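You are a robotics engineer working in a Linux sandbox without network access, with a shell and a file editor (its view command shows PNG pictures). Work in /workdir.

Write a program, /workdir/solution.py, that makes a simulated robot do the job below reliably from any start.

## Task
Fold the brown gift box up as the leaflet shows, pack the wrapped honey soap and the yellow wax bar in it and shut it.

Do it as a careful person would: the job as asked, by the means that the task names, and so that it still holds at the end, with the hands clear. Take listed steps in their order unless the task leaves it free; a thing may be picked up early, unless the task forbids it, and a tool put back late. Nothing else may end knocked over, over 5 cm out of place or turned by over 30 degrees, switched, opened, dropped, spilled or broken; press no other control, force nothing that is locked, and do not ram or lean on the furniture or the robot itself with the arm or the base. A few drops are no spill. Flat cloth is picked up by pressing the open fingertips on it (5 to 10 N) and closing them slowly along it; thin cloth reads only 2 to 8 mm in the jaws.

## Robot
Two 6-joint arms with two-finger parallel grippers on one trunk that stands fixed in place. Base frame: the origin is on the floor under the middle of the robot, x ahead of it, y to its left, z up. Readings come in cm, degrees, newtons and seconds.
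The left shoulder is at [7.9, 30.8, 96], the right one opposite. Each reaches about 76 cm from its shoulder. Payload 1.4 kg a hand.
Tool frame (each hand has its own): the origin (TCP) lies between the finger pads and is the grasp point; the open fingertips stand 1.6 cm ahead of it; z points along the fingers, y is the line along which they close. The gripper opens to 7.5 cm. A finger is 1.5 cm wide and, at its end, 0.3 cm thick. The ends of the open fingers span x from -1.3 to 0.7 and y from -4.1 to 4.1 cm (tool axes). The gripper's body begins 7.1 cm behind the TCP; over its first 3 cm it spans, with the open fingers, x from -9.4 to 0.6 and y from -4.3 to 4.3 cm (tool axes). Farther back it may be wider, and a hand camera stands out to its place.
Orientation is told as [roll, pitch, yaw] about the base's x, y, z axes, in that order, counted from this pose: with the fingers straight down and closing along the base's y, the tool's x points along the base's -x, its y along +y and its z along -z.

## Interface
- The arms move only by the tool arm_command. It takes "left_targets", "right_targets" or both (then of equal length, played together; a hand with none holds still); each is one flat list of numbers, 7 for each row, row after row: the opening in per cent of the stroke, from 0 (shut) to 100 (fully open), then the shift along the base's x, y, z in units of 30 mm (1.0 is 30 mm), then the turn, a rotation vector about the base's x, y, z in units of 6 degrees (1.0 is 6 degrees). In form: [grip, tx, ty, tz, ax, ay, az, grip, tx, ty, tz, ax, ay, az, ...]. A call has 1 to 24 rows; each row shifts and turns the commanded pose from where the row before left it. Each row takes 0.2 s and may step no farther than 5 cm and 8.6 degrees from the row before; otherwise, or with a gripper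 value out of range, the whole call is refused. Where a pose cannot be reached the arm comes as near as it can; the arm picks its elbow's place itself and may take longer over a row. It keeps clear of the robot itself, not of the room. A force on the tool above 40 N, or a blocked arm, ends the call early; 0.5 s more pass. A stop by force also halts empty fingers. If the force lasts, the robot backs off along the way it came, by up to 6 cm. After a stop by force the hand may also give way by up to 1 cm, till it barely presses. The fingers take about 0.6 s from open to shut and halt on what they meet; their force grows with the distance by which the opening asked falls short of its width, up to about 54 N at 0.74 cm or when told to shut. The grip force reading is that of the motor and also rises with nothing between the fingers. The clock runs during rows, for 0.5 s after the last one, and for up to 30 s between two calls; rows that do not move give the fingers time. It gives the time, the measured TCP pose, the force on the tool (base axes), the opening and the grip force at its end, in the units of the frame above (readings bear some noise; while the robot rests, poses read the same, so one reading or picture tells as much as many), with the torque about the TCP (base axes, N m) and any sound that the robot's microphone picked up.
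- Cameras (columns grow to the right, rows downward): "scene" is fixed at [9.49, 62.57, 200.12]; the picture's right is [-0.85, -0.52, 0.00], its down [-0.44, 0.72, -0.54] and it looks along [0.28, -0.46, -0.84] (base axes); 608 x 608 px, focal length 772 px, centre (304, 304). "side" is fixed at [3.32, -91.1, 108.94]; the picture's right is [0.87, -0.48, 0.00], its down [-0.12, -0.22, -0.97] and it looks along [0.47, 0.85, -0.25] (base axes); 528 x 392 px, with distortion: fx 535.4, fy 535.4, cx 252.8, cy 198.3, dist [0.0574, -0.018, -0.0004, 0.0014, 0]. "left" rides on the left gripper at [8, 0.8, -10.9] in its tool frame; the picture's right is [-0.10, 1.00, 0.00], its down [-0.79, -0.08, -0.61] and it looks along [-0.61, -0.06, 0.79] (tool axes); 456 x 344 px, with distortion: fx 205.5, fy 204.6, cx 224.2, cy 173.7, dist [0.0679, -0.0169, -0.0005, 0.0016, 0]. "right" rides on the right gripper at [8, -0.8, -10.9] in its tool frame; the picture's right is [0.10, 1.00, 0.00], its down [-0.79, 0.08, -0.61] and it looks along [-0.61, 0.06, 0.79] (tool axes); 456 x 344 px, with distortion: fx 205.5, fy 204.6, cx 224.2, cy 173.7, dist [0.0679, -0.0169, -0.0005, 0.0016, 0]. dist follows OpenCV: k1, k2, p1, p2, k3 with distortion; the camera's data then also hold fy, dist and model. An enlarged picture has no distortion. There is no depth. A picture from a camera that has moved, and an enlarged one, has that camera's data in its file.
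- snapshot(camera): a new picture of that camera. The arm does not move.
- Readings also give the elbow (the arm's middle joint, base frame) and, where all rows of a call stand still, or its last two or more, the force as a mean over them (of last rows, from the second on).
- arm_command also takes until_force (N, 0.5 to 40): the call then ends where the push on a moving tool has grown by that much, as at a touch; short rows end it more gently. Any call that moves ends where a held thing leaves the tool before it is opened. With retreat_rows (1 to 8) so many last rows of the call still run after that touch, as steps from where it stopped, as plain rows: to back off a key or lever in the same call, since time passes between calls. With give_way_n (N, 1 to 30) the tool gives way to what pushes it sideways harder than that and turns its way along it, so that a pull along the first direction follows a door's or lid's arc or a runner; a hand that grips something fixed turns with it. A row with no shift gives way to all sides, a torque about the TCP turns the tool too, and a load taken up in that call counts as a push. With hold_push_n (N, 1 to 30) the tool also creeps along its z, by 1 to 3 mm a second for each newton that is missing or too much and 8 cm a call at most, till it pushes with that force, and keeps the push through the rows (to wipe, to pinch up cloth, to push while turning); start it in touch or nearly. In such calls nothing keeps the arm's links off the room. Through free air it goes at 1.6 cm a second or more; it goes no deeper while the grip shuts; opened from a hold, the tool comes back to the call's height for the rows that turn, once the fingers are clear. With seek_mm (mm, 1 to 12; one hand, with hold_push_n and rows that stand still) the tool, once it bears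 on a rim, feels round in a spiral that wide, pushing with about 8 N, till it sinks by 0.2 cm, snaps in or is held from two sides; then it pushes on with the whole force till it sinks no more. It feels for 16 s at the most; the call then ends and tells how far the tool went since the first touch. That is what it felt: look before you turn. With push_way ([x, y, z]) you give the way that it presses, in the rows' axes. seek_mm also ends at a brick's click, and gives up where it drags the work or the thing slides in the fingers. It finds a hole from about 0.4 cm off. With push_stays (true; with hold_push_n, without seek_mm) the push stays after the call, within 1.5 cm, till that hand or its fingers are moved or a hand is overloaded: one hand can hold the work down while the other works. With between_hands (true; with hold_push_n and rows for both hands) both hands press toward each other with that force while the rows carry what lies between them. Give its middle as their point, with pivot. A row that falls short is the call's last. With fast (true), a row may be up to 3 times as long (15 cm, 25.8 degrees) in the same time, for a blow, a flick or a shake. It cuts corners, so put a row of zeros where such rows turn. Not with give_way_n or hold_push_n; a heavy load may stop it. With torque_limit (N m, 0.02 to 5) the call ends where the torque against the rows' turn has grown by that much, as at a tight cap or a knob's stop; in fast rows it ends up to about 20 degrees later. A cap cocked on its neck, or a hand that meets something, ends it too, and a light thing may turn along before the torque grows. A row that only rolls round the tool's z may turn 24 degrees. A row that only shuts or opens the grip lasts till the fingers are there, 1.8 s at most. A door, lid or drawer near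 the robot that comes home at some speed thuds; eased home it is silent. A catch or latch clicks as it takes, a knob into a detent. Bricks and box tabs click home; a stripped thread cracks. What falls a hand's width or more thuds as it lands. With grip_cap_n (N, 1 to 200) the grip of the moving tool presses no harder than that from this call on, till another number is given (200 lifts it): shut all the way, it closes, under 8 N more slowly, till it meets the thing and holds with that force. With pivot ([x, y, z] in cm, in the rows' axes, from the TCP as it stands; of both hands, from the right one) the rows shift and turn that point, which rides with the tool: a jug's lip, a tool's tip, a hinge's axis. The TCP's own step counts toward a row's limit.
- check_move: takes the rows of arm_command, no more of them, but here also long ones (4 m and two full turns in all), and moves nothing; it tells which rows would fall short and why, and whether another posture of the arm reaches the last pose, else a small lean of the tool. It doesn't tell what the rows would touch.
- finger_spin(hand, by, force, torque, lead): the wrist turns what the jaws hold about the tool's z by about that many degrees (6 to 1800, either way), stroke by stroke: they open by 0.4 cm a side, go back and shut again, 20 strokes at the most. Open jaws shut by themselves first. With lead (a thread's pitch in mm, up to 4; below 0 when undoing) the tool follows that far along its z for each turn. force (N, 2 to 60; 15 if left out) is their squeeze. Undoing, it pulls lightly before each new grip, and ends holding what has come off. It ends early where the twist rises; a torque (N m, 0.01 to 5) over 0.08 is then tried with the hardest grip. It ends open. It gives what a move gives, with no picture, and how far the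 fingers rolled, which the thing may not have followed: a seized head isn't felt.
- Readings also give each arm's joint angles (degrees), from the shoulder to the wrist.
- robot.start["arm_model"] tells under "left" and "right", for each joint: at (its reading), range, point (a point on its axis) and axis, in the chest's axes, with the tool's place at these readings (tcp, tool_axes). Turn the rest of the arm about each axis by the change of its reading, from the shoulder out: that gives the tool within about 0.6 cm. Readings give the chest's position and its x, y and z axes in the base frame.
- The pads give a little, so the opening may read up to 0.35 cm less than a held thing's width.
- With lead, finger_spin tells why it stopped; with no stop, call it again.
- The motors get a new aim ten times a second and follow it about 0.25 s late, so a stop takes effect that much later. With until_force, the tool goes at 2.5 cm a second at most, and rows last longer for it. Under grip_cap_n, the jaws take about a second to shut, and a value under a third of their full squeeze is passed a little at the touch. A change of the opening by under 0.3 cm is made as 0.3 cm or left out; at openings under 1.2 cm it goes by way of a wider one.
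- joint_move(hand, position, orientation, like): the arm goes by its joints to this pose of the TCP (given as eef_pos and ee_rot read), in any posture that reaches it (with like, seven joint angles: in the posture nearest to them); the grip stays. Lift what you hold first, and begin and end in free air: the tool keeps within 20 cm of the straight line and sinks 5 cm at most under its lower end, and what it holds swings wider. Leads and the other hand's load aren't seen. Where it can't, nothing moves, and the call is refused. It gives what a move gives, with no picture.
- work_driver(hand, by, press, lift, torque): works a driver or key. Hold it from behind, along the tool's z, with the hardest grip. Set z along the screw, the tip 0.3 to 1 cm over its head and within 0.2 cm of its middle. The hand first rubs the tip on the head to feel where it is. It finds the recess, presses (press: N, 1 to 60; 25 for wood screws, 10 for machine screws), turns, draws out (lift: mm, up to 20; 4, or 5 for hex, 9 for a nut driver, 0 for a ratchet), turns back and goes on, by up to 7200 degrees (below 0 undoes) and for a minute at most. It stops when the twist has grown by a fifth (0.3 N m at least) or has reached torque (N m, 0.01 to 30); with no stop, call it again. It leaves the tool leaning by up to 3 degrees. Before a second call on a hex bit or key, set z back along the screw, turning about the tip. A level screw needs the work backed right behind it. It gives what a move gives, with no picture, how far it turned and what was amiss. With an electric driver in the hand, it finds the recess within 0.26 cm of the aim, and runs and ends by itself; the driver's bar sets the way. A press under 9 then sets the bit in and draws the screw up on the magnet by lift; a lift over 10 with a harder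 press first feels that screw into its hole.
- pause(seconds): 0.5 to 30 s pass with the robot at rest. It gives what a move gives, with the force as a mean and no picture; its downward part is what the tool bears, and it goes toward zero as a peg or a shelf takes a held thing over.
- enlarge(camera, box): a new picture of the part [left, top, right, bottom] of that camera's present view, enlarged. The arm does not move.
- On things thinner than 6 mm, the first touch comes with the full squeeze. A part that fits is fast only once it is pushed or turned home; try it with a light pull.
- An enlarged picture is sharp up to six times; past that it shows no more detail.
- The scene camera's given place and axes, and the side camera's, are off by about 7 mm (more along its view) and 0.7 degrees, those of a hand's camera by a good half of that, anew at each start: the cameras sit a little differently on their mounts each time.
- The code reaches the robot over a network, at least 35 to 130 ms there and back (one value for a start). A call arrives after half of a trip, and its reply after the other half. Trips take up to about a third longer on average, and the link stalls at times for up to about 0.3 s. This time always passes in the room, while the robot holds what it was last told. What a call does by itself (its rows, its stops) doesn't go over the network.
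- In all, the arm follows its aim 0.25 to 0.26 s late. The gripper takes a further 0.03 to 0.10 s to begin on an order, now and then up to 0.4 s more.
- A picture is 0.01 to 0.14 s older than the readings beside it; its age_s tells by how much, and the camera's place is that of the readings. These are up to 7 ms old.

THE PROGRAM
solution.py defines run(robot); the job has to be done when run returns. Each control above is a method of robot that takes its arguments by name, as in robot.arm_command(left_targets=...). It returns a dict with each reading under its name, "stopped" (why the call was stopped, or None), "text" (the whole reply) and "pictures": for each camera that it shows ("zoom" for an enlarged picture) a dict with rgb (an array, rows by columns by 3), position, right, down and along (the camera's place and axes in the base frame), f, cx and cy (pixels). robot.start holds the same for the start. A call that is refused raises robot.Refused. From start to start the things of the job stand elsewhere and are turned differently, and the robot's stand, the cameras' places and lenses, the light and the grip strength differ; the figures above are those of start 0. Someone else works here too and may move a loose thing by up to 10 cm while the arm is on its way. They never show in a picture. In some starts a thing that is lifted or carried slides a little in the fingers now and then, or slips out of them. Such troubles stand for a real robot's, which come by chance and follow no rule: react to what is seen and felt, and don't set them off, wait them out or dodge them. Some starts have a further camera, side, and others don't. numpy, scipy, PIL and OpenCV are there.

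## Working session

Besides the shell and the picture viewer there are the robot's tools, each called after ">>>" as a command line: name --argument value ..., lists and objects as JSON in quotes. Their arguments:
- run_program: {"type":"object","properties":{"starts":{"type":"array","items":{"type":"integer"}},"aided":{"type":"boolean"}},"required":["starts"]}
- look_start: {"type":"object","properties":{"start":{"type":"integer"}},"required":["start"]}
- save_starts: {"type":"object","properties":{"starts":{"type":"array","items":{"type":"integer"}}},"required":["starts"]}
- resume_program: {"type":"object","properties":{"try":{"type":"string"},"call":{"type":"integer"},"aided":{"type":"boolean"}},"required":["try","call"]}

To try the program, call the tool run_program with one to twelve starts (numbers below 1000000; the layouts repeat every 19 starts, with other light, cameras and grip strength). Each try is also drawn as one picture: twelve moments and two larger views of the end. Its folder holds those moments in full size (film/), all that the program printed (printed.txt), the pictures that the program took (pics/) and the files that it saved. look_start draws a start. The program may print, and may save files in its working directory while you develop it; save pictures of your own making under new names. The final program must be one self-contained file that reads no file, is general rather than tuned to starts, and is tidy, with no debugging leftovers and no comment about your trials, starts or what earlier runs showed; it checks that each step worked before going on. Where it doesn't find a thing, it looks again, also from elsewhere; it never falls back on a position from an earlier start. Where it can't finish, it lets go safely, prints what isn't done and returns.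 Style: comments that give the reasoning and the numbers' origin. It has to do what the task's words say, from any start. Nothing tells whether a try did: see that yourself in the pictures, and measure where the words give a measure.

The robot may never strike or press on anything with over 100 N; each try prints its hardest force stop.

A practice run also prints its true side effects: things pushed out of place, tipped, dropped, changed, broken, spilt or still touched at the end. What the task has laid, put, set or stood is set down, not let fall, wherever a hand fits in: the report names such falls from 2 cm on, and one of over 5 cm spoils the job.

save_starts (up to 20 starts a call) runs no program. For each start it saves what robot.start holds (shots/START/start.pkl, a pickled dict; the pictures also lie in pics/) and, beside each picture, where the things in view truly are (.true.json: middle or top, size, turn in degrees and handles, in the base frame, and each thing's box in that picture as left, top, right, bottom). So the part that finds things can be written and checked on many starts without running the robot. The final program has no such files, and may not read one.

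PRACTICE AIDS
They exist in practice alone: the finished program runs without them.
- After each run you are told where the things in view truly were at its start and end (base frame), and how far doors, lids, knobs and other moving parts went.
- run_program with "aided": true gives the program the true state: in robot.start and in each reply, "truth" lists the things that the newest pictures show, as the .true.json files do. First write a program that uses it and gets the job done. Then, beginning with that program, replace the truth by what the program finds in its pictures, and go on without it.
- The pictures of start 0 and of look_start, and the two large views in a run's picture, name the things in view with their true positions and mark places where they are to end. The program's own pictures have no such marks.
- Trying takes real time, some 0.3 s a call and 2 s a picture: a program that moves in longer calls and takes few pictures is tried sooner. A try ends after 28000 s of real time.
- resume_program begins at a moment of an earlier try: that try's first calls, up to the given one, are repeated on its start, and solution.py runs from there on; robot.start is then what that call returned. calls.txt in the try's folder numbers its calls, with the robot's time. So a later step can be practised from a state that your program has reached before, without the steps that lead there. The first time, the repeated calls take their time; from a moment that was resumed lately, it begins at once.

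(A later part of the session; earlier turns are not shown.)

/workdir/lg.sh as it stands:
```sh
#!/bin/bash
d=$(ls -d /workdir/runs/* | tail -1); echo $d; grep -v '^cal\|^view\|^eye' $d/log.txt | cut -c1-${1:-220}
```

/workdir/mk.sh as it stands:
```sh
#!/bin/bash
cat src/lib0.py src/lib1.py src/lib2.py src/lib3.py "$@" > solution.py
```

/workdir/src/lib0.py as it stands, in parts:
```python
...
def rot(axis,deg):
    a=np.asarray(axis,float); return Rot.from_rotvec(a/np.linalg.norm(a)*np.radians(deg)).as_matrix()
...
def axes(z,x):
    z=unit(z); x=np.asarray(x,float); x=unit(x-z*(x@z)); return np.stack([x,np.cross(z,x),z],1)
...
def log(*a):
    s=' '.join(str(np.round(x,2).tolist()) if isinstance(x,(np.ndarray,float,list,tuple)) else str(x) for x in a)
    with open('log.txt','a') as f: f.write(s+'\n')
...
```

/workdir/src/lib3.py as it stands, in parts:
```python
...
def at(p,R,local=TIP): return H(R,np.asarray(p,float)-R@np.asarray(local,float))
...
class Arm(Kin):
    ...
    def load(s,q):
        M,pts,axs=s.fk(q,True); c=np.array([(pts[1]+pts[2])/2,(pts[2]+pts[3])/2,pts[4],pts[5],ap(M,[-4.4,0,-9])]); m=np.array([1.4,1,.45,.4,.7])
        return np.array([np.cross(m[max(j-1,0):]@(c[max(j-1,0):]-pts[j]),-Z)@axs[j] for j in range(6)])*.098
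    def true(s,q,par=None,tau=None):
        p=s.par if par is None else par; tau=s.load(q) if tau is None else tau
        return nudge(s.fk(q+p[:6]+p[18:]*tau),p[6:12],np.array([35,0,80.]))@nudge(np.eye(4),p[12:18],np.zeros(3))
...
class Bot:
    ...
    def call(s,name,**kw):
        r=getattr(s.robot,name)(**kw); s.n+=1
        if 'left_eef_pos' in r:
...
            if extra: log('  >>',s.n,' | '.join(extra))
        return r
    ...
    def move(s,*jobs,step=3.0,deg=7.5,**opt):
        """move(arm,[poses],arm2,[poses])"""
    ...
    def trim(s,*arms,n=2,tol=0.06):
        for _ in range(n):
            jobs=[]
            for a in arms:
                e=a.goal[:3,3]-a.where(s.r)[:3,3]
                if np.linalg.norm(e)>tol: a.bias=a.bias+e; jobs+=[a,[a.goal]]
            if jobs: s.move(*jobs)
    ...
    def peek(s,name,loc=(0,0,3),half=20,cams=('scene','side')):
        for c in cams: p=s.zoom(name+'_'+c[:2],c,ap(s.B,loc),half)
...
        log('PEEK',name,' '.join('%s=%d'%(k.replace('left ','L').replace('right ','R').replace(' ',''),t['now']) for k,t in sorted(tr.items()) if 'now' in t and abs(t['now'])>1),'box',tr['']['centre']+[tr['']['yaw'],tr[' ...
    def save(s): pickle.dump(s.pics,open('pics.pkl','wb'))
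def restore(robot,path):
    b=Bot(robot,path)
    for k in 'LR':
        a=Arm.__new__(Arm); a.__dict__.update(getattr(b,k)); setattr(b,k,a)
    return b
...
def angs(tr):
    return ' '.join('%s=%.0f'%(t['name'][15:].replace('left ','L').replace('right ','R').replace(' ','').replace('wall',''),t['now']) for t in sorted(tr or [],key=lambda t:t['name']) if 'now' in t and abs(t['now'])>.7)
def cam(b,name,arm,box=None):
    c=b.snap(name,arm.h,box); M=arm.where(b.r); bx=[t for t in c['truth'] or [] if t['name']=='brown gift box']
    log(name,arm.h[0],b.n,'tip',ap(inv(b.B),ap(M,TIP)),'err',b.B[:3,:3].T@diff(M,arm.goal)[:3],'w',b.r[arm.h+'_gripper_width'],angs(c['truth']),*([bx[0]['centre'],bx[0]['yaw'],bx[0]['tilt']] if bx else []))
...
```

```bash
cd /workdir; cat src/lib0.py src/lib1.py src/lib2.py
```

```text
import numpy as np, cv2, pickle, time
from scipy.spatial.transform import Rotation as Rot
DOWN = np.diag([-1.0, 1.0, -1.0])
X,Y,Z=np.eye(3)
def rot(axis,deg):
    a=np.asarray(axis,float); return Rot.from_rotvec(a/np.linalg.norm(a)*np.radians(deg)).as_matrix()
def unit(v):
    v=np.asarray(v,float); return v/np.linalg.norm(v)
def axes(z,x):
    z=unit(z); x=np.asarray(x,float); x=unit(x-z*(x@z)); return np.stack([x,np.cross(z,x),z],1)
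LOG=[]
def log(*a):
    s=' '.join(str(np.round(x,2).tolist()) if isinstance(x,(np.ndarray,float,list,tuple)) else str(x) for x in a)
    with open('log.txt','a') as f: f.write(s+'\n')
class Rig:
    def __init__(s,robot):
        s.robot=robot; s.r=robot.start; s.cmd={}; s.grip={}; s.n=0; s.pics={}
        for h in ('left','right'):
            s.cmd[h]=s.pose(h); s.grip[h]=min(100,s.r[h+'_gripper_width']/7.5*100)
    def pose(s,h):
        return np.array(s.r[h+'_eef_pos'],float), Rot.from_euler('xyz',s.r[h+'_ee_rot'],degrees=True).as_matrix()@DOWN
    def play(s,paths,**kw):
        """paths: hand -> list of (p,R,grip), one per row"""
        n=max(len(v) for v in paths.values())
        for a in range(0,n,24):
            args={}
            for h,path in paths.items():
                path=list(path)+[path[-1]]*(n-len(path)); rows=[]; p0,R0=s.cmd[h]
                for p,R,g in path[a:a+24]:
                    rows+=[float(g),*((p-p0)/3),*(Rot.from_matrix(R@R0.T).as_rotvec(degrees=True)/6)]
                    p0,R0=np.array(p,float),R
                s.cmd[h]=(p0,R0); s.grip[h]=g; args[h+'_targets']=[float(x) for x in rows]
            s.r=s.robot.arm_command(**args,**kw); s.n+=1
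            extra=[l for l in s.r['text'].split('\n') if not l.startswith(('t:','left_','right_','chest','left joints','right joints'))]
            if extra: log('  >>',' | '.join(extra))
            if s.r['stopped']:
                for h in paths: s.cmd[h]=s.pose(h)
                return False
        return True
    def line(s,h,wps,step=3.0,deg=8.0,start=None):
        out=[]; p0,R0=s.cmd[h]; g0=s.grip[h]
        for w in wps:
            p=np.array(w[0],float); R=w[1] if len(w)>1 and w[1] is not None else R0; g=w[2] if len(w)>2 else g0
            rv=Rot.from_matrix(R@R0.T).as_rotvec()
            n=max(1,int(np.ceil(max(np.linalg.norm(p-p0)/step,np.degrees(np.linalg.norm(rv))/deg))))
            for i in range(1,n+1):
                out.append((p0+(p-p0)*i/n,Rot.from_rotvec(rv*i/n).as_matrix()@R0,g))
            p0,R0,g0=p,R,g
        return out
    def go(s,step=3.0,deg=8.0,opt={},**wps):
        return s.play({h:s.line(h,w,step,deg) for h,w in wps.items()},**opt)
    def show(s,tag,h):
        p,R=s.pose(h)
        log(tag,h,'n',s.n,'t',s.r['t'],'p',p,'err',p-s.cmd[h][0],'rerr',Rot.from_matrix(R@s.cmd[h][1].T).as_rotvec(degrees=True),'F',s.r[h+'_contact_force'],'w',s.r[h+'_gripper_width'])
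    def snap(s,name,cam,box=None):
        r=s.robot.snapshot(camera=cam) if box is None else s.robot.enlarge(camera=cam,box=[int(b) for b in box]); s.n+=1
        p=dict(list(r['pictures'].values())[0]); p['truth']=r.get('truth'); p['read']={k:v for k,v in s.r.items() if k.startswith(('left_','right_'))}
        s.pics[name]=p; return p
    def zoom(s,name,cam,P,half):
        c=s.robot.start['pictures'][cam]; q=proj(c,np.array(P,float)); r=half*c['f']/np.linalg.norm(np.array(P)-c['position'])
        H,W=c['rgb'].shape[:2]; r=min(r,H/2); q=np.clip(q,r,[W-r,H-r])
        return s.snap(name,cam,[q[0]-r,q[1]-r,q[0]+r,q[1]+r])
    def save(s):
        pickle.dump(s.pics,open('pics.pkl','wb'))
def proj(c,P):
    d=P-c['position']; z=d@c['along']; x=d@c['right']/z; y=d@c['down']/z
    if 'dist' in c:
        k1,k2,p1,p2,k3=c['dist']; r2=x*x+y*y; k=1+r2*(k1+r2*(k2+r2*k3))
        x,y=x*k+2*p1*x*y+p2*(r2+2*x*x),y*k+p1*(r2+2*y*y)+2*p2*x*y
    return np.stack([c['cx']+c['f']*x,c['cy']+c.get('fy',c['f'])*y],-1)
TABLE=74.0; T=0.28
def _m(p): return [(-u,v) for u,v in p]
def _sym(p): return p+_m(p)[::-1]
PANELS={'base':(None,None,None,_sym([(9.33,-5.4),(9.33,5.4)])),
 'front':('base',(0,-5.4),(-1,0),_sym([(0.01,-10.63),(0.55,-10.78),(0.98,-11.2),(1.09,-11.71),(9.05,-11.71),(9.05,-5.4)])),
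 'back':('base',(0,5.4),(1,0),_sym([(9.05,5.4),(9.05,11.75)])),
 'lid':('back',(0,11.69),(1,0),_sym([(8.3,11.69),(8.3,22.25)])),
 'tuck':('lid',(0,22.16),(1,0),_sym([(7.77,22.16),(7.77,25.78),(7.62,26.55),(7.05,27.35),(6.42,27.76),(5.55,27.94)]))}
for sd,s in (('R',1),('L',-1)):
    f=(lambda p:p) if s>0 else _m
    ear=[(9.0,5.77),(13.65,5.77),(14.02,6.17),(14.02,9.94),(11.48,11.37),(9.0,11.53)]
    PANELS['fear'+sd]=('front',(9*s,0),(0,-s),f([(u,-v) for u,v in ear]))
    PANELS['bear'+sd]=('back',(9*s,0),(0,-s),f(ear))
    PANELS['outer'+sd]=('base',(9.33*s,0),(0,-s),f([(9.33,-5.42),(9.95,-5.56),(15.72,-5.56),(15.72,5.56),(9.95,5.56),(9.33,5.42)]))
    PANELS['top'+sd]=('outer'+sd,(15.63*s,0),(0,-s),f([(15.63,-5.12),(16.31,-5.1),(16.31,5.1),(15.63,5.12)]))
    PANELS['inner'+sd]=('top'+sd,(16.31*s,0),(0,-s),f([(16.31,-5.1),(22.48,-4.82),(22.48,-3.93),(22.78,-3.68),(22.78,-2.0),(22.48,-1.78),(22.48,1.78),(22.78,2.0),(22.78,3.68),(22.48,3.93),(22.48,4.82),(16.31,5.1)]))
    PANELS['wing'+sd]=('lid',(8.17*s,0),(0,-s),f([(8.17,12.05),(9.12,12.16),(9.98,12.5),(10.92,13.12),(11.85,14.0),(12.82,15.2),(13.63,16.46),(13.63,19.66),(8.17,21.66)]))
def H(R=np.eye(3),p=(0,0,0)):
    M=np.eye(4); M[:3,:3]=R; M[:3,3]=p; return M
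def ap(M,P): return np.asarray(P,float)@M[:3,:3].T+M[:3,3]
def rodr(a,deg):
    t=np.radians(deg); K=np.array([[0,-a[2],a[1]],[a[2],0,-a[0]],[-a[1],a[0],0]]); return np.eye(3)+np.sin(t)*K+(1-np.cos(t))*K@K
def about(p,a,deg):
    R=rodr(a,deg); return H(R,p-R@p)
def box_frame(x,y,yaw): return H(rodr(Z,yaw),(x,y,TABLE))
def fold(ang):
    M={}
    for n,(par,p,a,_) in PANELS.items():
        M[n]=np.eye(4) if par is None else M[par]@about(np.array([*p,T/2]),np.array([*a,0.]),ang.get(n,0.))
    return M
def poly3(n,w): 
    p=np.array(PANELS[n][3]); return np.c_[p,np.full(len(p),w)]
def cam_pose(c): return H(np.stack([c['right'],c['down'],c['along']],1),c['position'])
def ortho(M):
    u,_,vt=np.linalg.svd(M[:3,:3]); return H(u@vt,M[:3,3])
def projM(c,M,P):
    d=(P-M[:3,3])@M[:3,:3]; z=np.maximum(d[...,2],0.5); x=d[...,0]/z; y=d[...,1]/z
    if 'dist' in c:
        k1,k2,p1,p2,k3=c['dist']; r2=np.minimum(x*x+y*y,2.6); k=1+r2*(k1+r2*(k2+r2*k3))
        x,y=x*k+2*p1*x*y+p2*(r2+2*x*x),y*k+p1*(r2+2*y*y)+2*p2*x*y
    return np.stack([c['cx']+c['f']*x,c['cy']+c.get('fy',c['f'])*y],-1)
def dens(P,step=0.7):
    out=[]
    for a,b in zip(P,np.roll(P,-1,0)):
        n=max(1,int(np.linalg.norm(b-a)/step)); out+=[a+(b-a)*i/n for i in range(n)]
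    return np.array(out)
def overlay(c,M,B,ang,scale=1,col=(255,0,255)):
    im=cv2.resize(c['rgb'],None,fx=scale,fy=scale,interpolation=cv2.INTER_CUBIC); F=fold(ang)
    for n in PANELS:
        q=projM(c,M,ap(B@F[n],dens(poly3(n,T))))*scale-0.5
        cv2.polylines(im,[np.round(np.clip(q,-3e3,3e3)*16).astype(np.int32)],True,col,1,cv2.LINE_AA,4)
    return im
class Kin:
    def __init__(s,start,h):
        m=start['arm_model'][h]; k=[0,1,3,4,5,6]; c=np.array(start['chest position'])
        s.q0=np.array(m['at'])[k]; s.pt=np.array(m['point'])[k]+c; s.ax=np.array([unit(m['axis'][i]) for i in k]); s.lim=np.array(m['range'])[k]
        s.T0=ortho(H(np.array(m['tool_axes']).T,np.array(m['tcp'])+c))
    def fk(s,q,full=False):
        M=np.eye(4); pts=[];axs=[]
        for i in range(6):
            pts.append(ap(M,s.pt[i])); axs.append(M[:3,:3]@s.ax[i]); M=M@about(s.pt[i],s.ax[i],q[i]-s.q0[i])
        return (M@s.T0,np.array(pts),np.array(axs)) if full else M@s.T0
    def jac(s,q):
        M,pts,axs=s.fk(q,True); return M,np.vstack([np.cross(axs,M[:3,3]-pts).T*np.pi/180,axs.T])
    def ik(s,p,R,q):
        q=np.array(q,float)
        for _ in range(60):
            M,J=s.jac(q); e=np.r_[p-M[:3,3],Rot.from_matrix(R@M[:3,:3].T).as_rotvec(degrees=True)]
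            if np.abs(e).max()<0.02: return q,True
            d=np.linalg.solve(J.T@J+1e-4*np.eye(6),J.T@e); q=np.clip(q+d*min(1,15/np.abs(d).max()),s.lim[:,0],s.lim[:,1])
        return q,False
def truth_box(tr):
    b=[t for t in tr if t['name']=='brown gift box'][0]; return b['centre'][0],b['centre'][1],b['yaw']
from scipy.ndimage import map_coordinates
def _samples(step=0.6):
    out={}
    for n in PANELS:
        P=poly3(n,0.); area=np.sum(P[:,0]*np.roll(P[:,1],-1)-P[:,1]*np.roll(P[:,0],-1)); pts=[];tan=[]
        for a,b in zip(P,np.roll(P,-1,0)):
            L=np.linalg.norm(b-a)
            if L<0.5: continue
            k=max(1,int(L/step))
            for i in range(k): pts.append(a+(b-a)*(i+.5)/k); tan.append((b-a)/L*np.sign(area))
        tan=np.array(tan); out[n]=(np.array(pts),tan,np.cross(tan,Z))
    return out
SAMPLES=_samples()
def prep(c):
    if 'hue' not in c:
        im=cv2.GaussianBlur(c['rgb'].astype(np.float32),(0,0),0.7)+6
        c['hue']=np.log(im[...,0]/im[...,1]); c['sat']=np.log(im[...,1]/im[...,2]); c['val']=im[...,1]
    return c
def model_mask(c,M,B,F):
    m=np.zeros(c['rgb'].shape[:2],np.uint8)
    for n in PANELS:
        for w in (0,T):
            q=projM(c,M,ap(B@F[n],dens(poly3(n,w),1.5)))-0.5
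            cv2.fillPoly(m,[np.round(np.clip(q,-3e3,3e3)*16).astype(np.int32)],1,cv2.LINE_8,4)
    return m
def find_edges(c,M,B,ang,reach):
    """silhouette points of the model matched to card/table borders; reach in cm"""
    prep(c); F=fold(ang); mask=model_mask(c,M,B,F); h,w=mask.shape
    names=[];loc=[];Q=[];N=[];S=[]
    for n,(p,t,o) in SAMPLES.items():
        A=B@F[n]; q0=projM(c,M,ap(A,p)); q1=projM(c,M,ap(A,p+[0,0,T]))
        d=projM(c,M,ap(A,p+0.05*t))-q0; d/=np.linalg.norm(d,axis=1)[:,None]+1e-9; nn=np.c_[d[:,1],-d[:,0]]
        nn*=np.sign(((projM(c,M,ap(A,p+0.05*o))-q0)*nn).sum(1))[:,None]
        up=((q1-q0)*nn).sum(1)>0; q=np.where(up[:,None],q1,q0); z=(ap(A,p)-M[:3,3])@M[:3,2]
        e=np.floor(q+nn*2.5).astype(int); ok=(z>3)&(e[:,0]>2)&(e[:,0]<w-3)&(e[:,1]>2)&(e[:,1]<h-3)
        ok[ok]=mask[e[ok,1],e[ok,0]]==0
        names+=[n]*ok.sum(); loc.append((p+up[:,None]*[0,0,T])[ok]); Q.append(q[ok]); N.append(nn[ok]); S.append(c['f']/z[ok])
    names=np.array(names); loc,Q,N,S=map(np.concatenate,(loc,Q,N,S))
    if len(Q)==0: return names,loc,Q,N,S,0
    r=np.maximum(reach*S,2.5); K=int(min(r.max(),80))+5; k=np.arange(-K,K+1)
    P=Q[:,None]+N[:,None]*k[None,:,None]-0.5
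    get=lambda a: map_coordinates(c[a],[P[...,1],P[...,0]],order=1,mode='constant',cval=0)
    hue,sat=get('hue'),get('sat')
    card=(hue>0.08)&(hue<0.42)&(sat>0.12); green=(hue<-0.08)&(sat>-0.02)
    cross=(hue[:,3:-4]>0)&(hue[:,4:-3]<=0)&(card[:,1:-6]|card[:,:-7])&green[:,6:-1]&green[:,7:]
    pos=k[3:-4]+hue[:,3:-4]/np.maximum(hue[:,3:-4]-hue[:,4:-3],1e-6)
    cost=np.where(cross&(np.abs(pos)<=r[:,None]),np.abs(pos),1e9); j=cost.argmin(1); i=np.arange(len(j)); ok=cost[i,j]<1e8
    return names[ok],loc[ok],(Q+N*pos[i,j][:,None])[ok],N[ok],S[ok],len(Q)
def fit(cams,state,x0,sig,reaches=(2,1.5,1,0.6,0.4,0.3,0.2,0.2),prior=None):
    """state(x)->(camera poses,B,ang); residuals in cm at the card"""
    x=np.array(x0,float); prior=x.copy() if prior is None else prior; sig=np.array(sig,float)
    for reach in reaches:
        Ms,B,ang=state(x); E=[find_edges(c,M,B,ang,reach) for c,M in zip(cams,Ms)]
        def res(x):
            Ms,B,ang=state(x); F=fold(ang); out=[]
            for c,M,(names,loc,Q,N,S,_) in zip(cams,Ms,E):
                P=np.empty_like(loc)
                for n in set(names): P[names==n]=ap(B@F[n],loc[names==n])
                out.append(((projM(c,M,P)-Q)*N).sum(1)/S)
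            return np.concatenate(out)
        r=res(x); J=np.stack([(res(x+np.eye(len(x))[i]*0.01)-r)/0.01 for i in range(len(x))],1); d=np.zeros(len(x))
        for _ in range(5):
            e=r+J@d; w=1/(1+(e/(0.3*reach))**2)**2/(0.15+0.3*reach)**2
            A=J.T@(J*w[:,None])+np.diag(1/sig**2); d=np.linalg.solve(A,-J.T@(w*r)-(x-prior)/sig**2)
        x=x+d
    e=r+J@d
    return x,dict(n=len(e),of=sum(k[5] for k in E),rms=float(np.sqrt(np.mean(e**2))) if len(e) else 9,sd=np.sqrt(np.diag(np.linalg.inv(A))))
def nudge(M,x,p):
    R=Rot.from_rotvec(x[3:6],degrees=True).as_matrix(); return H(R,p-R@p+x[:3])@M
```

```bash
cd /workdir; cat src/lib3.py exp/cal.py exp/e5.py; cat sheet.py L.py
```

```text
def inv(M): return H(M[:3,:3].T,-M[:3,:3].T@M[:3,3])
def rv(R): return Rot.from_matrix(R).as_rotvec(degrees=True)
def diff(A,B): return np.r_[A[:3,3]-B[:3,3],rv(A[:3,:3]@B[:3,:3].T)]
def blend(A,B,t): return H(Rot.from_rotvec(rv(B[:3,:3]@A[:3,:3].T)*t,degrees=True).as_matrix()@A[:3,:3],A[:3,3]+(B[:3,3]-A[:3,3])*t)
TIP=np.array([0.05,0,1.6])
def at(p,R,local=TIP): return H(R,np.asarray(p,float)-R@np.asarray(local,float))
def shifted(M,d): return H(M[:3,:3],M[:3,3]+d)
class Arm(Kin):
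    SIG=np.r_[[1.5,1.5,1.5,2,2.5,2.5],[.6,.6,.6,.8,1.2,.5],[.4,.4,.4,.7,.7,2.],[.01,.1,.15,.5,.7,.01]]
    def __init__(s,start,h):
        Kin.__init__(s,start,h); s.h=h; s.side=1 if h=='left' else -1; s.par=np.zeros(24)
        s.eye=inv(s.read(start))@ortho(cam_pose(start['pictures'][h])); s.eye0=s.eye.copy()
        s.grip=min(100,start[h+'_gripper_width']/.075); s.sync(start)
    def read(s,r): return H(Rot.from_euler('xyz',r[s.h+'_ee_rot'],degrees=True).as_matrix()@DOWN,r[s.h+'_eef_pos'])
    def joints(s,r): return np.array(r[s.h+'_joint angles'])[[0,1,3,4,5,6]]
    def sync(s,r): s.cmd=s.read(r); s.q=s.joints(r); s.goal=s.where(r); s.bias=np.zeros(3)
    def load(s,q):
        M,pts,axs=s.fk(q,True); c=np.array([(pts[1]+pts[2])/2,(pts[2]+pts[3])/2,pts[4],pts[5],ap(M,[-4.4,0,-9])]); m=np.array([1.4,1,.45,.4,.7])
        return np.array([np.cross(m[max(j-1,0):]@(c[max(j-1,0):]-pts[j]),-Z)@axs[j] for j in range(6)])*.098
    def true(s,q,par=None,tau=None):
        p=s.par if par is None else par; tau=s.load(q) if tau is None else tau
        return nudge(s.fk(q+p[:6]+p[18:]*tau),p[6:12],np.array([35,0,80.]))@nudge(np.eye(4),p[12:18],np.zeros(3))
    def where(s,r,par=None):
        q=s.joints(r); return s.true(q,par)@inv(s.fk(q))@s.read(r)
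    def solve(s,M,q):
        q=np.array(q,float)
        for _ in range(40):
            e=diff(M,s.true(q))
            if np.abs(e).max()<0.02: return q,True
            J=s.jac(q)[1]; d=np.linalg.solve(J.T@J+1e-4*np.eye(6),J.T@e); q=np.clip(q+d*min(1,15/np.abs(d).max()),s.lim[:,0],s.lim[:,1])
        return q,False
class Bot:
    def __init__(s,robot,state=None):
        s.robot=robot; s.r=robot.start; s.pics={}; s.sounds=[]
        if state: s.__dict__.update(pickle.load(open(state,'rb')))
        else:
            s.L=Arm(s.r,'left'); s.R=Arm(s.r,'right'); s.n=0; s.cams={k:{a:b for a,b in v.items()} for k,v in s.r['pictures'].items()}; s.B=None; s.ang={}
    def mark(s,name):
        d={k:v for k,v in s.__dict__.items() if k not in ('robot','pics')}
        for k in 'LR': d[k]=dict(d[k].__dict__)
        pickle.dump(d,open('state_%s.pkl'%name,'wb')); log('MARK',name,'call',s.n)
    def call(s,name,**kw):
        r=getattr(s.robot,name)(**kw); s.n+=1
        if 'left_eef_pos' in r:
            s.r=r; extra=[l for l in r['text'].split('\n') if not l.startswith(('t:','left_','right_','chest','left joints','right joints','stops so far'))]
            if extra: log('  >>',s.n,' | '.join(extra))
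        return r
    def path(s,arm,wps,step,deg):
        out=[]; M0,g=arm.goal,arm.grip
        for w in wps:
            if not isinstance(w,np.ndarray): M,g=(M0 if w[0] is None else w[0]),w[1]
            else: M=w
            d=diff(M,M0); n=max(1,int(np.ceil(max(np.linalg.norm(d[:3])/step,np.linalg.norm(d[3:])/deg)-1e-6)))
            out+=[(blend(M0,M,i/n),g) for i in range(1,n+1)]; M0=M
        return out
    def move(s,*jobs,step=3.0,deg=7.5,**opt):
        """move(arm,[poses],arm2,[poses])"""
        P={a:s.path(a,w,step,deg) for a,w in zip(jobs[::2],jobs[1::2])}; n=max(map(len,P.values()))
        for k in range(0,n,24):
            args={}
            for a,path in P.items():
                rows=[]
                for M,g in (path+[path[-1]]*(n-len(path)))[k:k+24]:
                    a.q,ok=a.solve(shifted(M,a.bias),a.q)
                    if not ok: log('UNREACH',a.h,M[:3,3],a.q); raise RuntimeError('unreachable')
                    C=a.fk(a.q); d=diff(C,a.cmd); rows+=[float(g),*map(float,d[:3]/3),*map(float,d[3:]/6)]; a.cmd,a.goal,a.grip=C,M,g
                args[a.h+'_targets']=rows
            r=s.call('arm_command',**args,**opt)
            if r['stopped']:
                for a in P: a.sync(r)
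                return False
        return True
    def trim(s,*arms,n=2,tol=0.06):
        for _ in range(n):
            jobs=[]
            for a in arms:
                e=a.goal[:3,3]-a.where(s.r)[:3,3]
                if np.linalg.norm(e)>tol: a.bias=a.bias+e; jobs+=[a,[a.goal]]
            if jobs: s.move(*jobs)
    def show(s,tag,a):
        M=a.where(s.r); tip=ap(M,TIP); loc=ap(inv(s.B),tip) if s.B is not None else tip
        log(tag,a.h,'n',s.n,'tip',loc,'err',diff(M,a.goal),'F',s.r[a.h+'_contact_force'],'w',s.r[a.h+'_gripper_width'])
    def snap(s,name,cam,box=None):
        r=s.call('snapshot',camera=cam) if box is None else s.call('enlarge',camera=cam,box=[int(b) for b in box])
        p=dict(list(r['pictures'].values())[0]); p['truth']=r.get('truth'); p['read']={k:v for k,v in s.r.items() if k.startswith(('left_','right_'))}
        if cam in('left','right'): a=s.L if cam=='left' else s.R; p['M']=a.where(s.r)@a.eye
        p['B']=s.B
        if name: s.pics[name]=dict(p)
        return p
    def zoom(s,name,cam,P,half):
        c=s.cams[cam]; q=proj(c,np.array(P,float)); r=half*c['f']/np.linalg.norm(np.array(P)-c['position'])
        Hh,W=c['rgb'].shape[:2]; r=min(r,Hh/2); q=np.clip(q,r,[W-r,Hh-r])
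        return s.snap(name,cam,[q[0]-r,q[1]-r,q[0]+r,q[1]+r])
    def peek(s,name,loc=(0,0,3),half=20,cams=('scene','side')):
        for c in cams: p=s.zoom(name+'_'+c[:2],c,ap(s.B,loc),half)
        tr={t['name'][15:]:t for t in (p['truth'] or []) if t['name'].startswith('brown')}
        log('PEEK',name,' '.join('%s=%d'%(k.replace('left ','L').replace('right ','R').replace(' ',''),t['now']) for k,t in sorted(tr.items()) if 'now' in t and abs(t['now'])>1),'box',tr['']['centre']+[tr['']['yaw'],tr['']['tilt']] if '' in tr else None)
    def save(s): pickle.dump(s.pics,open('pics.pkl','wb'))
def restore(robot,path):
    b=Bot(robot,path)
    for k in 'LR':
        a=Arm.__new__(Arm); a.__dict__.update(getattr(b,k)); setattr(b,k,a)
    return b
def tip_pixels(c,M,width):
    """the two fingertips' ends in an enlarged picture over the card; M: camera in tool frame"""
    g=cv2.GaussianBlur(c['rgb'][...,0].astype(np.float32),(0,0),1.0); out=[]; s=c['f']/14.4
    for y in (-1,1):
        q=projM(c,M,np.array([0.6,y*(width/2+.15),1.55])); x0,y0=np.maximum(q-1.3*s,0).astype(int); x1,y1=(q+[1.3*s,2*s]).astype(int)
        w=g[y0:y1,x0:x1]; m=(w<(np.percentile(w,5)+np.median(w[:int(.4*s)]))/2).astype(np.uint8)
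        n,l,st,_=cv2.connectedComponentsWithStats(m); m=l==1+np.argmax(st[1:,4])
        top=np.argmax(m.sum(1)>=2); k=int(.25*s); xs=np.nonzero(m[top:top+k])[1]
        out.append([x0+xs.mean()+.5,y0+top])
    return np.array(out)
def calibrate(b,arm,views):
    from scipy.optimize import least_squares
    D=[(arm.joints(r),inv(arm.fk(arm.joints(r)))@arm.read(r),arm.load(arm.joints(r)),M@inv(arm.eye)) for r,M in views]
    def res(p): return np.array([diff(arm.true(q,p,tau)@E,M) for q,E,tau,M in D])
    w=np.array([1/.08]*3+[1/.25]*3)
    s=least_squares(lambda p:np.r_[(res(p)*w).ravel(),p/arm.SIG],arm.par,loss='soft_l1'); arm.par=s.x
    log('cal',arm.h,'rms',np.sqrt((res(s.x)**2).mean(0)),'par',s.x)
U,V,W=X,Y,Z
def angs(tr):
    return ' '.join('%s=%.0f'%(t['name'][15:].replace('left ','L').replace('right ','R').replace(' ','').replace('wall',''),t['now']) for t in sorted(tr or [],key=lambda t:t['name']) if 'now' in t and abs(t['now'])>.7)
def cam(b,name,arm,box=None):
    c=b.snap(name,arm.h,box); M=arm.where(b.r); bx=[t for t in c['truth'] or [] if t['name']=='brown gift box']
    log(name,arm.h[0],b.n,'tip',ap(inv(b.B),ap(M,TIP)),'err',b.B[:3,:3].T@diff(M,arm.goal)[:3],'w',b.r[arm.h+'_gripper_width'],angs(c['truth']),*([bx[0]['centre'],bx[0]['yaw'],bx[0]['tilt']] if bx else []))
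def pol(c,a,r): return c[0]+r*np.cos(np.radians(a)),c[1]+r*np.sin(np.radians(a))
from scipy.optimize import least_squares
def do_cal(b):
    B=b.B; c0=np.array([34,0,TABLE])
    for arm in (b.R,b.L):
        s=arm.side; views=[]
        poses=[(0,0,13,5,0,0),(3,6,12,25,0,45),(0,8,13,20,0,90),(8,2,11,10,-20,0),(2,0,12,35,-10,-30),(0,4,13,10,0,-50),(-3,8,10,50,0,0),(2,12,13,-5,10,50)]
        for i,(x,y,z,rx,ry,rz) in enumerate(poses):
            M=at(c0+[x,s*y,z],rot(X,-s*rx)@rot(Y,ry)@rot(Z,-s*rz)@DOWN)
            b.move(arm,[(M,100)])
            if i==0:
                c=b.snap(arm.h+'tips',arm.h,[140,105,310,232]); q=tip_pixels(c,arm.eye0,7.5)
                P=np.array([[.6,-3.9,1.55],[.6,3.9,1.55]]); f=least_squares(lambda d:(projM(c,shifted(arm.eye0,d),P)-q).ravel(),np.zeros(3))
                arm.eye=shifted(arm.eye0,f.x); log('eye',arm.h,f.x,f.fun); b.pics[arm.h+'tips']['q']=q
            c=b.snap(arm.h+'c%d'%i,arm.h); M0=c['M']; p=ap(M0@inv(arm.eye),TIP)
            x,info=fit([c],lambda x:([nudge(M0,x,p)],B,{}),np.zeros(6),[1,1,1,5,5,5],reaches=(3,3,2,2,1.5,1,.6,.4,.3,.2,.2) if i<2 else (1.5,1,.6,.4,.3,.2,.2))
            log('view',i,x,info['n'],info['of'],info['rms']); views.append((c['read'],nudge(M0,x,p)))
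            if i in (0,3,7): calibrate(b,arm,views); arm.sync(b.r)
        b.move(arm,[at((30,s*35,92),DOWN)])
def run(robot):
    b=restore(robot,'/workdir/runs/009_start1/state_cal.pkl'); B=b.B; L,R=b.L,b.R
    try:
        hold=lambda z:B@at((-7,0,T+z),axes(rot(V,-20)@-W,-V))
        def fin(u,w,lean,wd=3):
            Rr=axes(rot(V,lean)@-W,-V); y=Rr[:,1]; s=np.sign(y[0])
            return B@at((u,0,w),Rr,(0.05,s*(wd/2),1.6))
        b.move(L,[(hold(6),0),hold(1)]); b.move(L,[hold(-3)],step=.4)
        lean=10
        b.move(R,[(fin(24,6,lean),40),fin(23.8,1,lean)]); b.trim(R)
        b.move(R,[fin(23.8,-.1,lean),fin(21.2,-.1,lean)],step=.4)
        for a,r in ((10,11.7),(20,11.5),(30,11.3),(40,11.1),(50,10.8),(60,10.5)):
            b.move(R,[fin(*pol((9.33,.14),a,r),lean)],step=.4); cam(b,'a%d'%a,R)
        b.move(R,[(fin(*pol((9.33,.14),62,16),lean),40)],step=.5); cam(b,'free',R)
        for i in range(2): b.call('pause',seconds=10); cam(b,'free%d'%i,R)
    finally: b.save()
import sys,glob,pickle,numpy as np,cv2
from PIL import Image
# usage: sheet.py run|last cols size [names...]
run=sys.argv[1]
d=sorted(glob.glob('runs/*'))[-1] if run=='last' else sorted(glob.glob('runs/%s*'%run))[-1]
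P=pickle.load(open(d+'/pics.pkl','rb')); cols=int(sys.argv[2]); S=int(sys.argv[3])
names=[n for n in P if len(sys.argv)==4 or any(n.startswith(a) for a in sys.argv[4:])]
T=[]
for n in names:
    im=P[n]['rgb']; h,w=im.shape[:2]; im=cv2.resize(im,(S,int(h*S/w)),interpolation=cv2.INTER_AREA)
    cv2.putText(im,n,(3,16),0,0.55,(255,255,0),2); T.append(im)
rows=[]
for i in range(0,len(T),cols):
    r=T[i:i+cols]; H=max(t.shape[0] for t in r); row=np.zeros((H,S*cols,3),np.uint8)
    for j,t in enumerate(r): row[:t.shape[0],j*S:(j+1)*S]=t
    rows.append(row)
Image.fromarray(np.vstack(rows)).save('pics/sheet.png'); print(d,len(T))
import glob
from PIL import Image
for f in ('lib0','lib1','lib2','lib3'): exec(open('/workdir/src/%s.py'%f).read())
np.set_printoptions(precision=2,suppress=True,linewidth=160)
def load(run='last'):
    d=sorted(glob.glob('/workdir/runs/*'))[-1] if run=='last' else sorted(glob.glob('/workdir/runs/%s*'%run))[-1]
    return pickle.load(open(d+'/pics.pkl','rb'))
def tile(T,cols,S=None):
    if S: T=[cv2.resize(t,(S,int(t.shape[0]*S/t.shape[1])),interpolation=cv2.INTER_AREA) for t in T]
    h=max(t.shape[0] for t in T); w=max(t.shape[1] for t in T); W=np.zeros((h*((len(T)+cols-1)//cols),w*cols,3),np.uint8)
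    for i,t in enumerate(T): W[i//cols*h:i//cols*h+t.shape[0],i%cols*w:i%cols*w+t.shape[1]]=t
    Image.fromarray(W).save('/workdir/pics/sheet.png')
def readT(r,h): return H(Rot.from_euler('xyz',r[h+'_ee_rot'],degrees=True).as_matrix()@DOWN,r[h+'_eef_pos'])
```

View /workdir/start0/pics/000_scene.png

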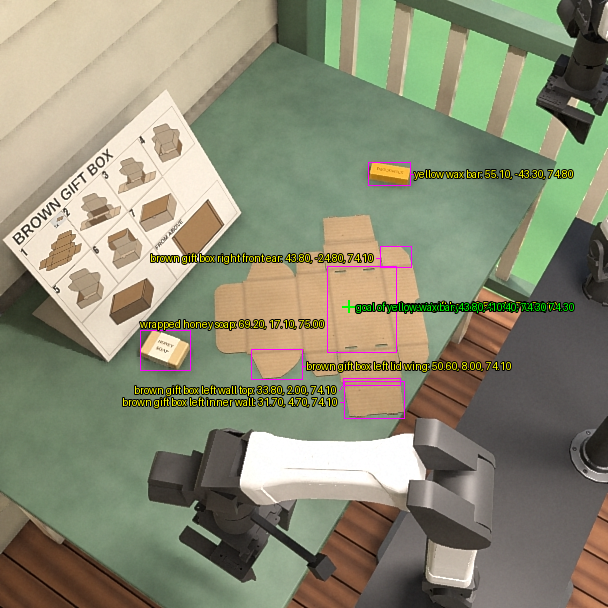

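```bash
cd /workdir; ls pics runs; ls runs/015*; cat runs/015*/calls.txt | tail -5; python3 - <<'E'
import json
t=json.load(open('/workdir/start0/pics/000_scene.json'));print(t)
import glob
f=sorted(glob.glob('/workdir/shots/1/pics/*scene*.true.json'))
d=json.load(open(f[0]))
for x in (d if isinstance(d,list) else d['things']): print(str(x)[:330])
E
```

```text
pics:
grip.png
leaf4.png
rect.png
scenes0.png
scenes1.png
scenes2.png
sheet.png
top.png

runs:
002_start0
003_start0
004_start1
005_start0
006_start0
007_start1
008_start1
009_start1
010_start1
011_start1
012_start1
013_start1
014_start1
015_start1
calls.txt
film
film.png
log.txt
pics
pics.pkl
printed.txt
solution.py
56 75.0 s snapshot
57 85.6 s pause
58 85.6 s snapshot
59 96.2 s pause
60 96.3 s snapshot
{'position': [9.49, 62.57, 200.12], 'right': [-0.8541, -0.5201, 0.0], 'down': [-0.4375, 0.7185, -0.5406], 'along': [0.2812, -0.4618, -0.8412], 'f': 772.5, 'cx': 304.0, 'cy': 304.0, 'age_s': 0.048}
{'name': 'brown gift box', 'centre': [35.6, -8.9, 74.1], 'size': [18.6, 10.8, 0.3], 'yaw': -98.0, 'tilt': 0, 'foot_top_z': [74.0, 74.3], 'box': [228, 310, 304, 413]}
{'name': 'wrapped honey soap', 'centre': [48.4, 18.2, 75.0], 'size': [7.8, 5.1, 2.1], 'yaw': 131.0, 'tilt': 0, 'foot_top_z': [74.0, 76.1], 'box': [278, 206, 326, 244]}
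{'name': 'brown gift box inside', 'top': [36.0, -9.0, 74.3], 'size': [14.2, 8.1], 'yaw': -98.0}
{'name': 'yellow wax bar', 'centre': [48.1, -35.0, 74.8], 'size': [8.6, 3.6, 1.7], 'yaw': -161.0, 'tilt': 0, 'foot_top_z': [74.0, 75.7], 'box': [356, 465, 419, 520]}
{'name': 'brown gift box right inner wall', 'centre': [33.0, -28.2, 74.1], 'handles': [[32.7, -30.5, 74.1]], 'moves': 'turns', 'axis': [-0.99, 0.13, 0.0], 'pivot': [33.4, -25.1, 74.1], 'now': 0.0, 'shut_open': [90.0, 0.0], 'box': [236, 448, 309, 496]}
{'name': 'brown gift box left inner wall', 'centre': [38.2, 10.3, 74.1], 'handles': [[38.5, 12.6, 74.1]], 'moves': 'turns', 'axis': [0.99, -0.13, 0.0], 'pivot': [37.8, 7.2, 74.1], 'now': 0.0, 'shut_open': [90.0, 0.0], 'box': [229, 253, 287, 283]}
{'name': 'brown gift box right wall top', 'centre': [33.4, -24.8, 74.1], 'moves': 'turns', 'axis': [-0.99, 0.13, 0.0], 'pivot': [33.5, -24.4, 74.1], 'now': 0.0, 'shut_open': [90.0, 0.0], 'box': [236, 444, 306, 456]}
{'name': 'brown gift box left wall top', 'centre': [37.7, 6.9, 74.1], 'moves': 'turns', 'axis': [0.99, -0.13, 0.0], 'pivot': [37.7, 6.6, 74.1], 'now': 0.0, 'shut_open': [90.0, 0.0], 'box': [229, 279, 287, 286]}
{'name': 'brown gift box right outer wall', 'centre': [33.9, -21.3, 74.1], 'moves': 'turns', 'axis': [-0.99, 0.13, 0.0], 'pivot': [34.3, -18.2, 74.1], 'now': -0.0, 'shut_open': [90.0, 0.0], 'box': [232, 406, 309, 452]}
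{'name': 'brown gift box left front ear', 'centre': [28.8, 3.5, 74.1], 'handles': [[29.4, 5.2, 74.1]], 'moves': 'turns', 'axis': [0.99, -0.13, 0.0], 'pivot': [28.2, 1.1, 74.1], 'now': -0.0, 'shut_open': [90.0, 0.0], 'box': [192, 294, 227, 319]}
{'name': 'brown gift box right front ear', 'centre': [25.7, -19.1, 74.1], 'handles': [[25.9, -20.9, 74.1]], 'moves': 'turns', 'axis': [-0.99, 0.13, 0.0], 'pivot': [25.8, -16.7, 74.1], 'now': -0.0, 'shut_open': [90.0, 0.0], 'box': [192, 411, 232, 444]}
{'name': 'brown gift box right back ear', 'centre': [42.4, -21.3, 74.1], 'handles': [[41.8, -23.1, 74.1]], 'moves': 'turns', 'axis': [-0.99, 0.13, 0.0], 'pivot': [42.9, -19.0, 74.1], 'now': 0.0, 'shut_open': [90.0, 0.0], 'box': [305, 401, 344, 434]}
{'name': 'brown gift box left outer wall', 'centre': [37.3, 3.5, 74.1], 'moves': 'turns', 'axis': [0.99, -0.13, 0.0], 'pivot': [36.8, 0.3, 74.1], 'now': -0.0, 'shut_open': [90.0, 0.0], 'box': [226, 281, 293, 315]}
```

```bash
cd /workdir; cat > exp/e6.py <<'E'
def run(robot):
    b=restore(robot,'/workdir/runs/009_start1/state_cal.pkl'); B=b.B; L,R=b.L,b.R
    try:
        hold=lambda z:B@at((-7,2,T+z),axes(rot(V,-25)@-W,-V))
        def fin(v,w,lean,wd=3,u=5):
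            Rr=axes(rot(U,lean)@-W,U); y=Rr[:,1]; s=-np.sign(y[1])
            return B@at((u,v,w),Rr,(0.05,s*(wd/2),1.6))
        def arc(a,r): return -5.4-r*np.cos(np.radians(a)),.14+r*np.sin(np.radians(a))
        b.move(L,[(hold(6),0),hold(1)]); b.move(L,[hold(-3)],step=.4)
        lean=10
        b.move(R,[(fin(-13,8,lean),40),fin(-13,1,lean)]); b.trim(R)
        b.move(R,[fin(-13,-.1,lean),fin(-10.4,-.1,lean)],step=.4); cam(b,'a0',R)
        for a,r in ((15,5),(30,5),(45,5),(60,5)):
            b.move(R,[fin(*arc(a,r),lean)],step=.4); log('stale?',angs(b.r.get('truth'))); cam(b,'a%d'%a,R)
        b.peek('p60')
        for a in (90,110,130):
            b.move(R,[fin(*arc(k,4.5),lean) for k in range(a-20,a+1,10)],step=.4); cam(b,'a%d'%a,R)
            b.move(R,[(fin(*arc(a-15,4.5),lean),40),fin(*arc(a-25,4.5),lean)],step=.5); cam(b,'f%d'%a,R)
        b.move(R,[fin(-6,12,lean)],step=.5); cam(b,'free',R)
        b.call('pause',seconds=20); cam(b,'free2',R); b.peek('end')
    finally: b.save()
E
./mk.sh exp/cal.py exp/e6.py
```

```text
(no output)
```

>>> resume_program --try "009_start1" --call 36 --aided true

```text
start 1: the program ran to its end; ended at 106 s after 35 calls; force stops 0; side effects: gate box is still touched; picture: runs/016_start1/film.png
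truly, at the start (base frame, cm): brown gift box middle [35.6, -8.9, 74.1], turned -98.0 degrees; wrapped honey soap middle [48.4, 18.2, 75.0], turned 131.0 degrees; brown gift box inside top [36.0, -9.0, 74.3], turned -98.0 degrees; yellow wax bar middle [48.1, -35.0, 74.8], turned -161.0 degrees; brown gift box right inner wall middle [33.0, -28.2, 74.1], turned to 0.0 degrees (shut 90.0, open 0.0); brown gift box left inner wall middle [38.2, 10.3, 74.1], turned to 0.0 degrees (shut 90.0, open 0.0); brown gift box right wall top middle [33.4, -24.8, 74.1], turned to 0.0 degrees (shut 90.0, open 0.0); brown gift box left wall top middle [37.7, 6.9, 74.1], turned to 0.0 degrees (shut 90.0, open 0.0); brown gift box right outer wall middle [33.9, -21.3, 74.1], turned to -0.0 degrees (shut 90.0, open 0.0); brown gift box left front ear middle [28.8, 3.5, 74.1], turned to -0.0 degrees (shut 90.0, open 0.0); brown gift box right front ear middle [25.7, -19.1, 74.1], turned to -0.0 degrees (shut 90.0, open 0.0); brown gift box right back ear middle [42.4, -21.3, 74.1], turned to 0.0 degrees (shut 90.0, open 0.0); brown gift box left outer wall middle [37.3, 3.5, 74.1], turned to -0.0 degrees (shut 90.0, open 0.0)
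truly, at the end (base frame, cm): brown gift box middle [35.8, -9.3, 74.1], turned -97.0 degrees; wrapped honey soap middle [48.4, 18.2, 75.0], turned 131.0 degrees; brown gift box inside top [36.1, -9.4, 74.3], turned -97.0 degrees; yellow wax bar middle [48.1, -35.0, 74.8], turned -161.0 degrees; brown gift box left outer wall middle [37.3, 3.1, 74.1], turned to 0.0 degrees (shut 90.0, open 0.0); brown gift box left back ear middle [45.5, 0.9, 74.2], turned to 0.0 degrees (shut 90.0, open 0.0); brown gift box left wall top middle [37.8, 6.5, 74.2], turned to -0.0 degrees (shut 90.0, open 0.0); brown gift box back wall middle [44.2, -10.4, 74.1], turned to 0.0 degrees (shut 90.0, open 0.0); brown gift box left front ear middle [28.9, 3.0, 74.2], turned to 0.0 degrees (shut 90.0, open 0.0); brown gift box left inner wall middle [38.2, 9.9, 74.2], turned to -0.0 degrees (shut 90.0, open 0.0); brown gift box front wall middle [27.3, -8.3, 74.2], turned to 0.7 degrees (shut 90.0, open 0.0); brown gift box left lid wing middle [53.9, -1.1, 74.1], turned to 0.0 degrees (shut 90.0, open 0.0); brown gift box right front ear middle [26.0, -19.6, 74.2], turned to -0.0 degrees (shut 90.0, open 0.0); brown gift box lid middle [52.6, -11.5, 74.2], turned to -0.0 degrees (shut 90.0, open 0.0); brown gift box right outer wall middle [34.2, -21.7, 74.2], turned to -0.0 degrees (shut 90.0, open 0.0); brown gift box right wall top middle [33.7, -25.2, 74.2], turned to -0.0 degrees (shut 90.0, open 0.0)
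truly, parts that move: brown gift box right inner wall turns from 90 (shut) to 0 (open) degrees: 0 at the start, 0 to 0 on the way, -0 at the end; brown gift box left inner wall turns from 90 (shut) to 0 (open) degrees: 0 at the start, 0 to 0 on the way, -0 at the end; brown gift box right wall top turns from 90 (shut) to 0 (open) degrees: 0 at the start, 0 to 0 on the way, -0 at the end; brown gift box left wall top turns from 90 (shut) to 0 (open) degrees: 0 at the start, 0 to 0 on the way, -0 at the end; brown gift box right outer wall turns from 90 (shut) to 0 (open) degrees: -0 at the start, -0 to 0.1 on the way, -0 at the end; brown gift box left front ear turns from 90 (shut) to 0 (open) degrees: -0 at the start, -0 to -0 on the way, 0 at the end; brown gift box right front ear turns from 90 (shut) to 0 (open) degrees: -0 at the start, -0 to -0 on the way, -0 at the end; brown gift box right back ear turns from 90 (shut) to 0 (open) degrees: 0 at the start, 0 to 0 on the way, 0 at the end
```

```bash
cd /workdir; ./lg.sh; python3 sheet.py last 4 400 a0 a30 a60 a130 p60 end
```

```text
/workdir/runs/016_start1
  >> 39 right hand out of reach, approached as far as the arm can: row 14 (row 14: the arm would meet the robot's body; short by 1.7 cm and 0.0 degrees)
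a0 r 43 tip [5.26, -9.79, 0.28] err [0.25, -0.81, 0.13] w 3.03  [35.7, -9.2, 74.1] -97.0 0
stale? 
a15 r 45 tip [4.97, -9.11, 1.5] err [-0.03, -0.33, -0.19] w 3.03  [35.7, -9.2, 74.1] -97.0 0
stale? 
a30 r 47 tip [4.96, -8.52, 2.64] err [-0.04, -0.24, -0.25] w 3.03  [35.7, -9.2, 74.1] -97.0 0
stale? 
a45 r 49 tip [4.97, -7.7, 3.71] err [-0.03, -0.22, -0.22] w 3.03  [35.7, -9.3, 74.1] -97.0 0
stale? 
a60 r 51 tip [5.03, -6.57, 4.52] err [0.02, -0.13, -0.21] w 3.03  [35.7, -9.3, 74.1] -97.0 0
PEEK p60  box [35.7, -9.3, 74.1, -97.0, 0.0]
a90 r 55 tip [4.92, -3.86, 5.05] err [-0.07, 0.05, 0.15] w 3.03  [35.7, -9.3, 74.1] -97.0 0
f90 r 57 tip [5.06, -5.77, 4.43] err [0.05, 0.06, -0.05] w 3.03  [35.7, -9.3, 74.1] -97.0 0
a110 r 59 tip [5.11, -2.31, 4.8] err [0.1, 0.07, 0.17] w 3.03  [35.7, -9.3, 74.1] -97.0 0
f110 r 61 tip [5.03, -4.07, 4.9] err [0.02, 0.24, 0.02] w 3.03  [35.7, -9.3, 74.1] -97.0 0
a130 r 63 tip [5.25, -1.14, 3.93] err [0.23, -0.11, 0.09] w 3.03  [35.7, -9.3, 74.1] -97.0 0
f130 r 65 tip [5.09, -2.51, 4.65] err [0.07, 0.25, -0.1] w 3.03  [35.7, -9.3, 74.1] -97.0 0
free r 67 tip [4.97, -4.23, 12.27] err [-0.04, 0.3, 0.01] w 3.03  [35.7, -9.3, 74.1] -97.0 0
free2 r 69 tip [4.93, -4.31, 12.28] err [-0.08, 0.22, 0.02] w 3.03  [35.8, -9.3, 74.1] -97.0 0
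PEEK end  box [35.8, -9.3, 74.1, -97.0, 0.0]
runs/016_start1 8
```

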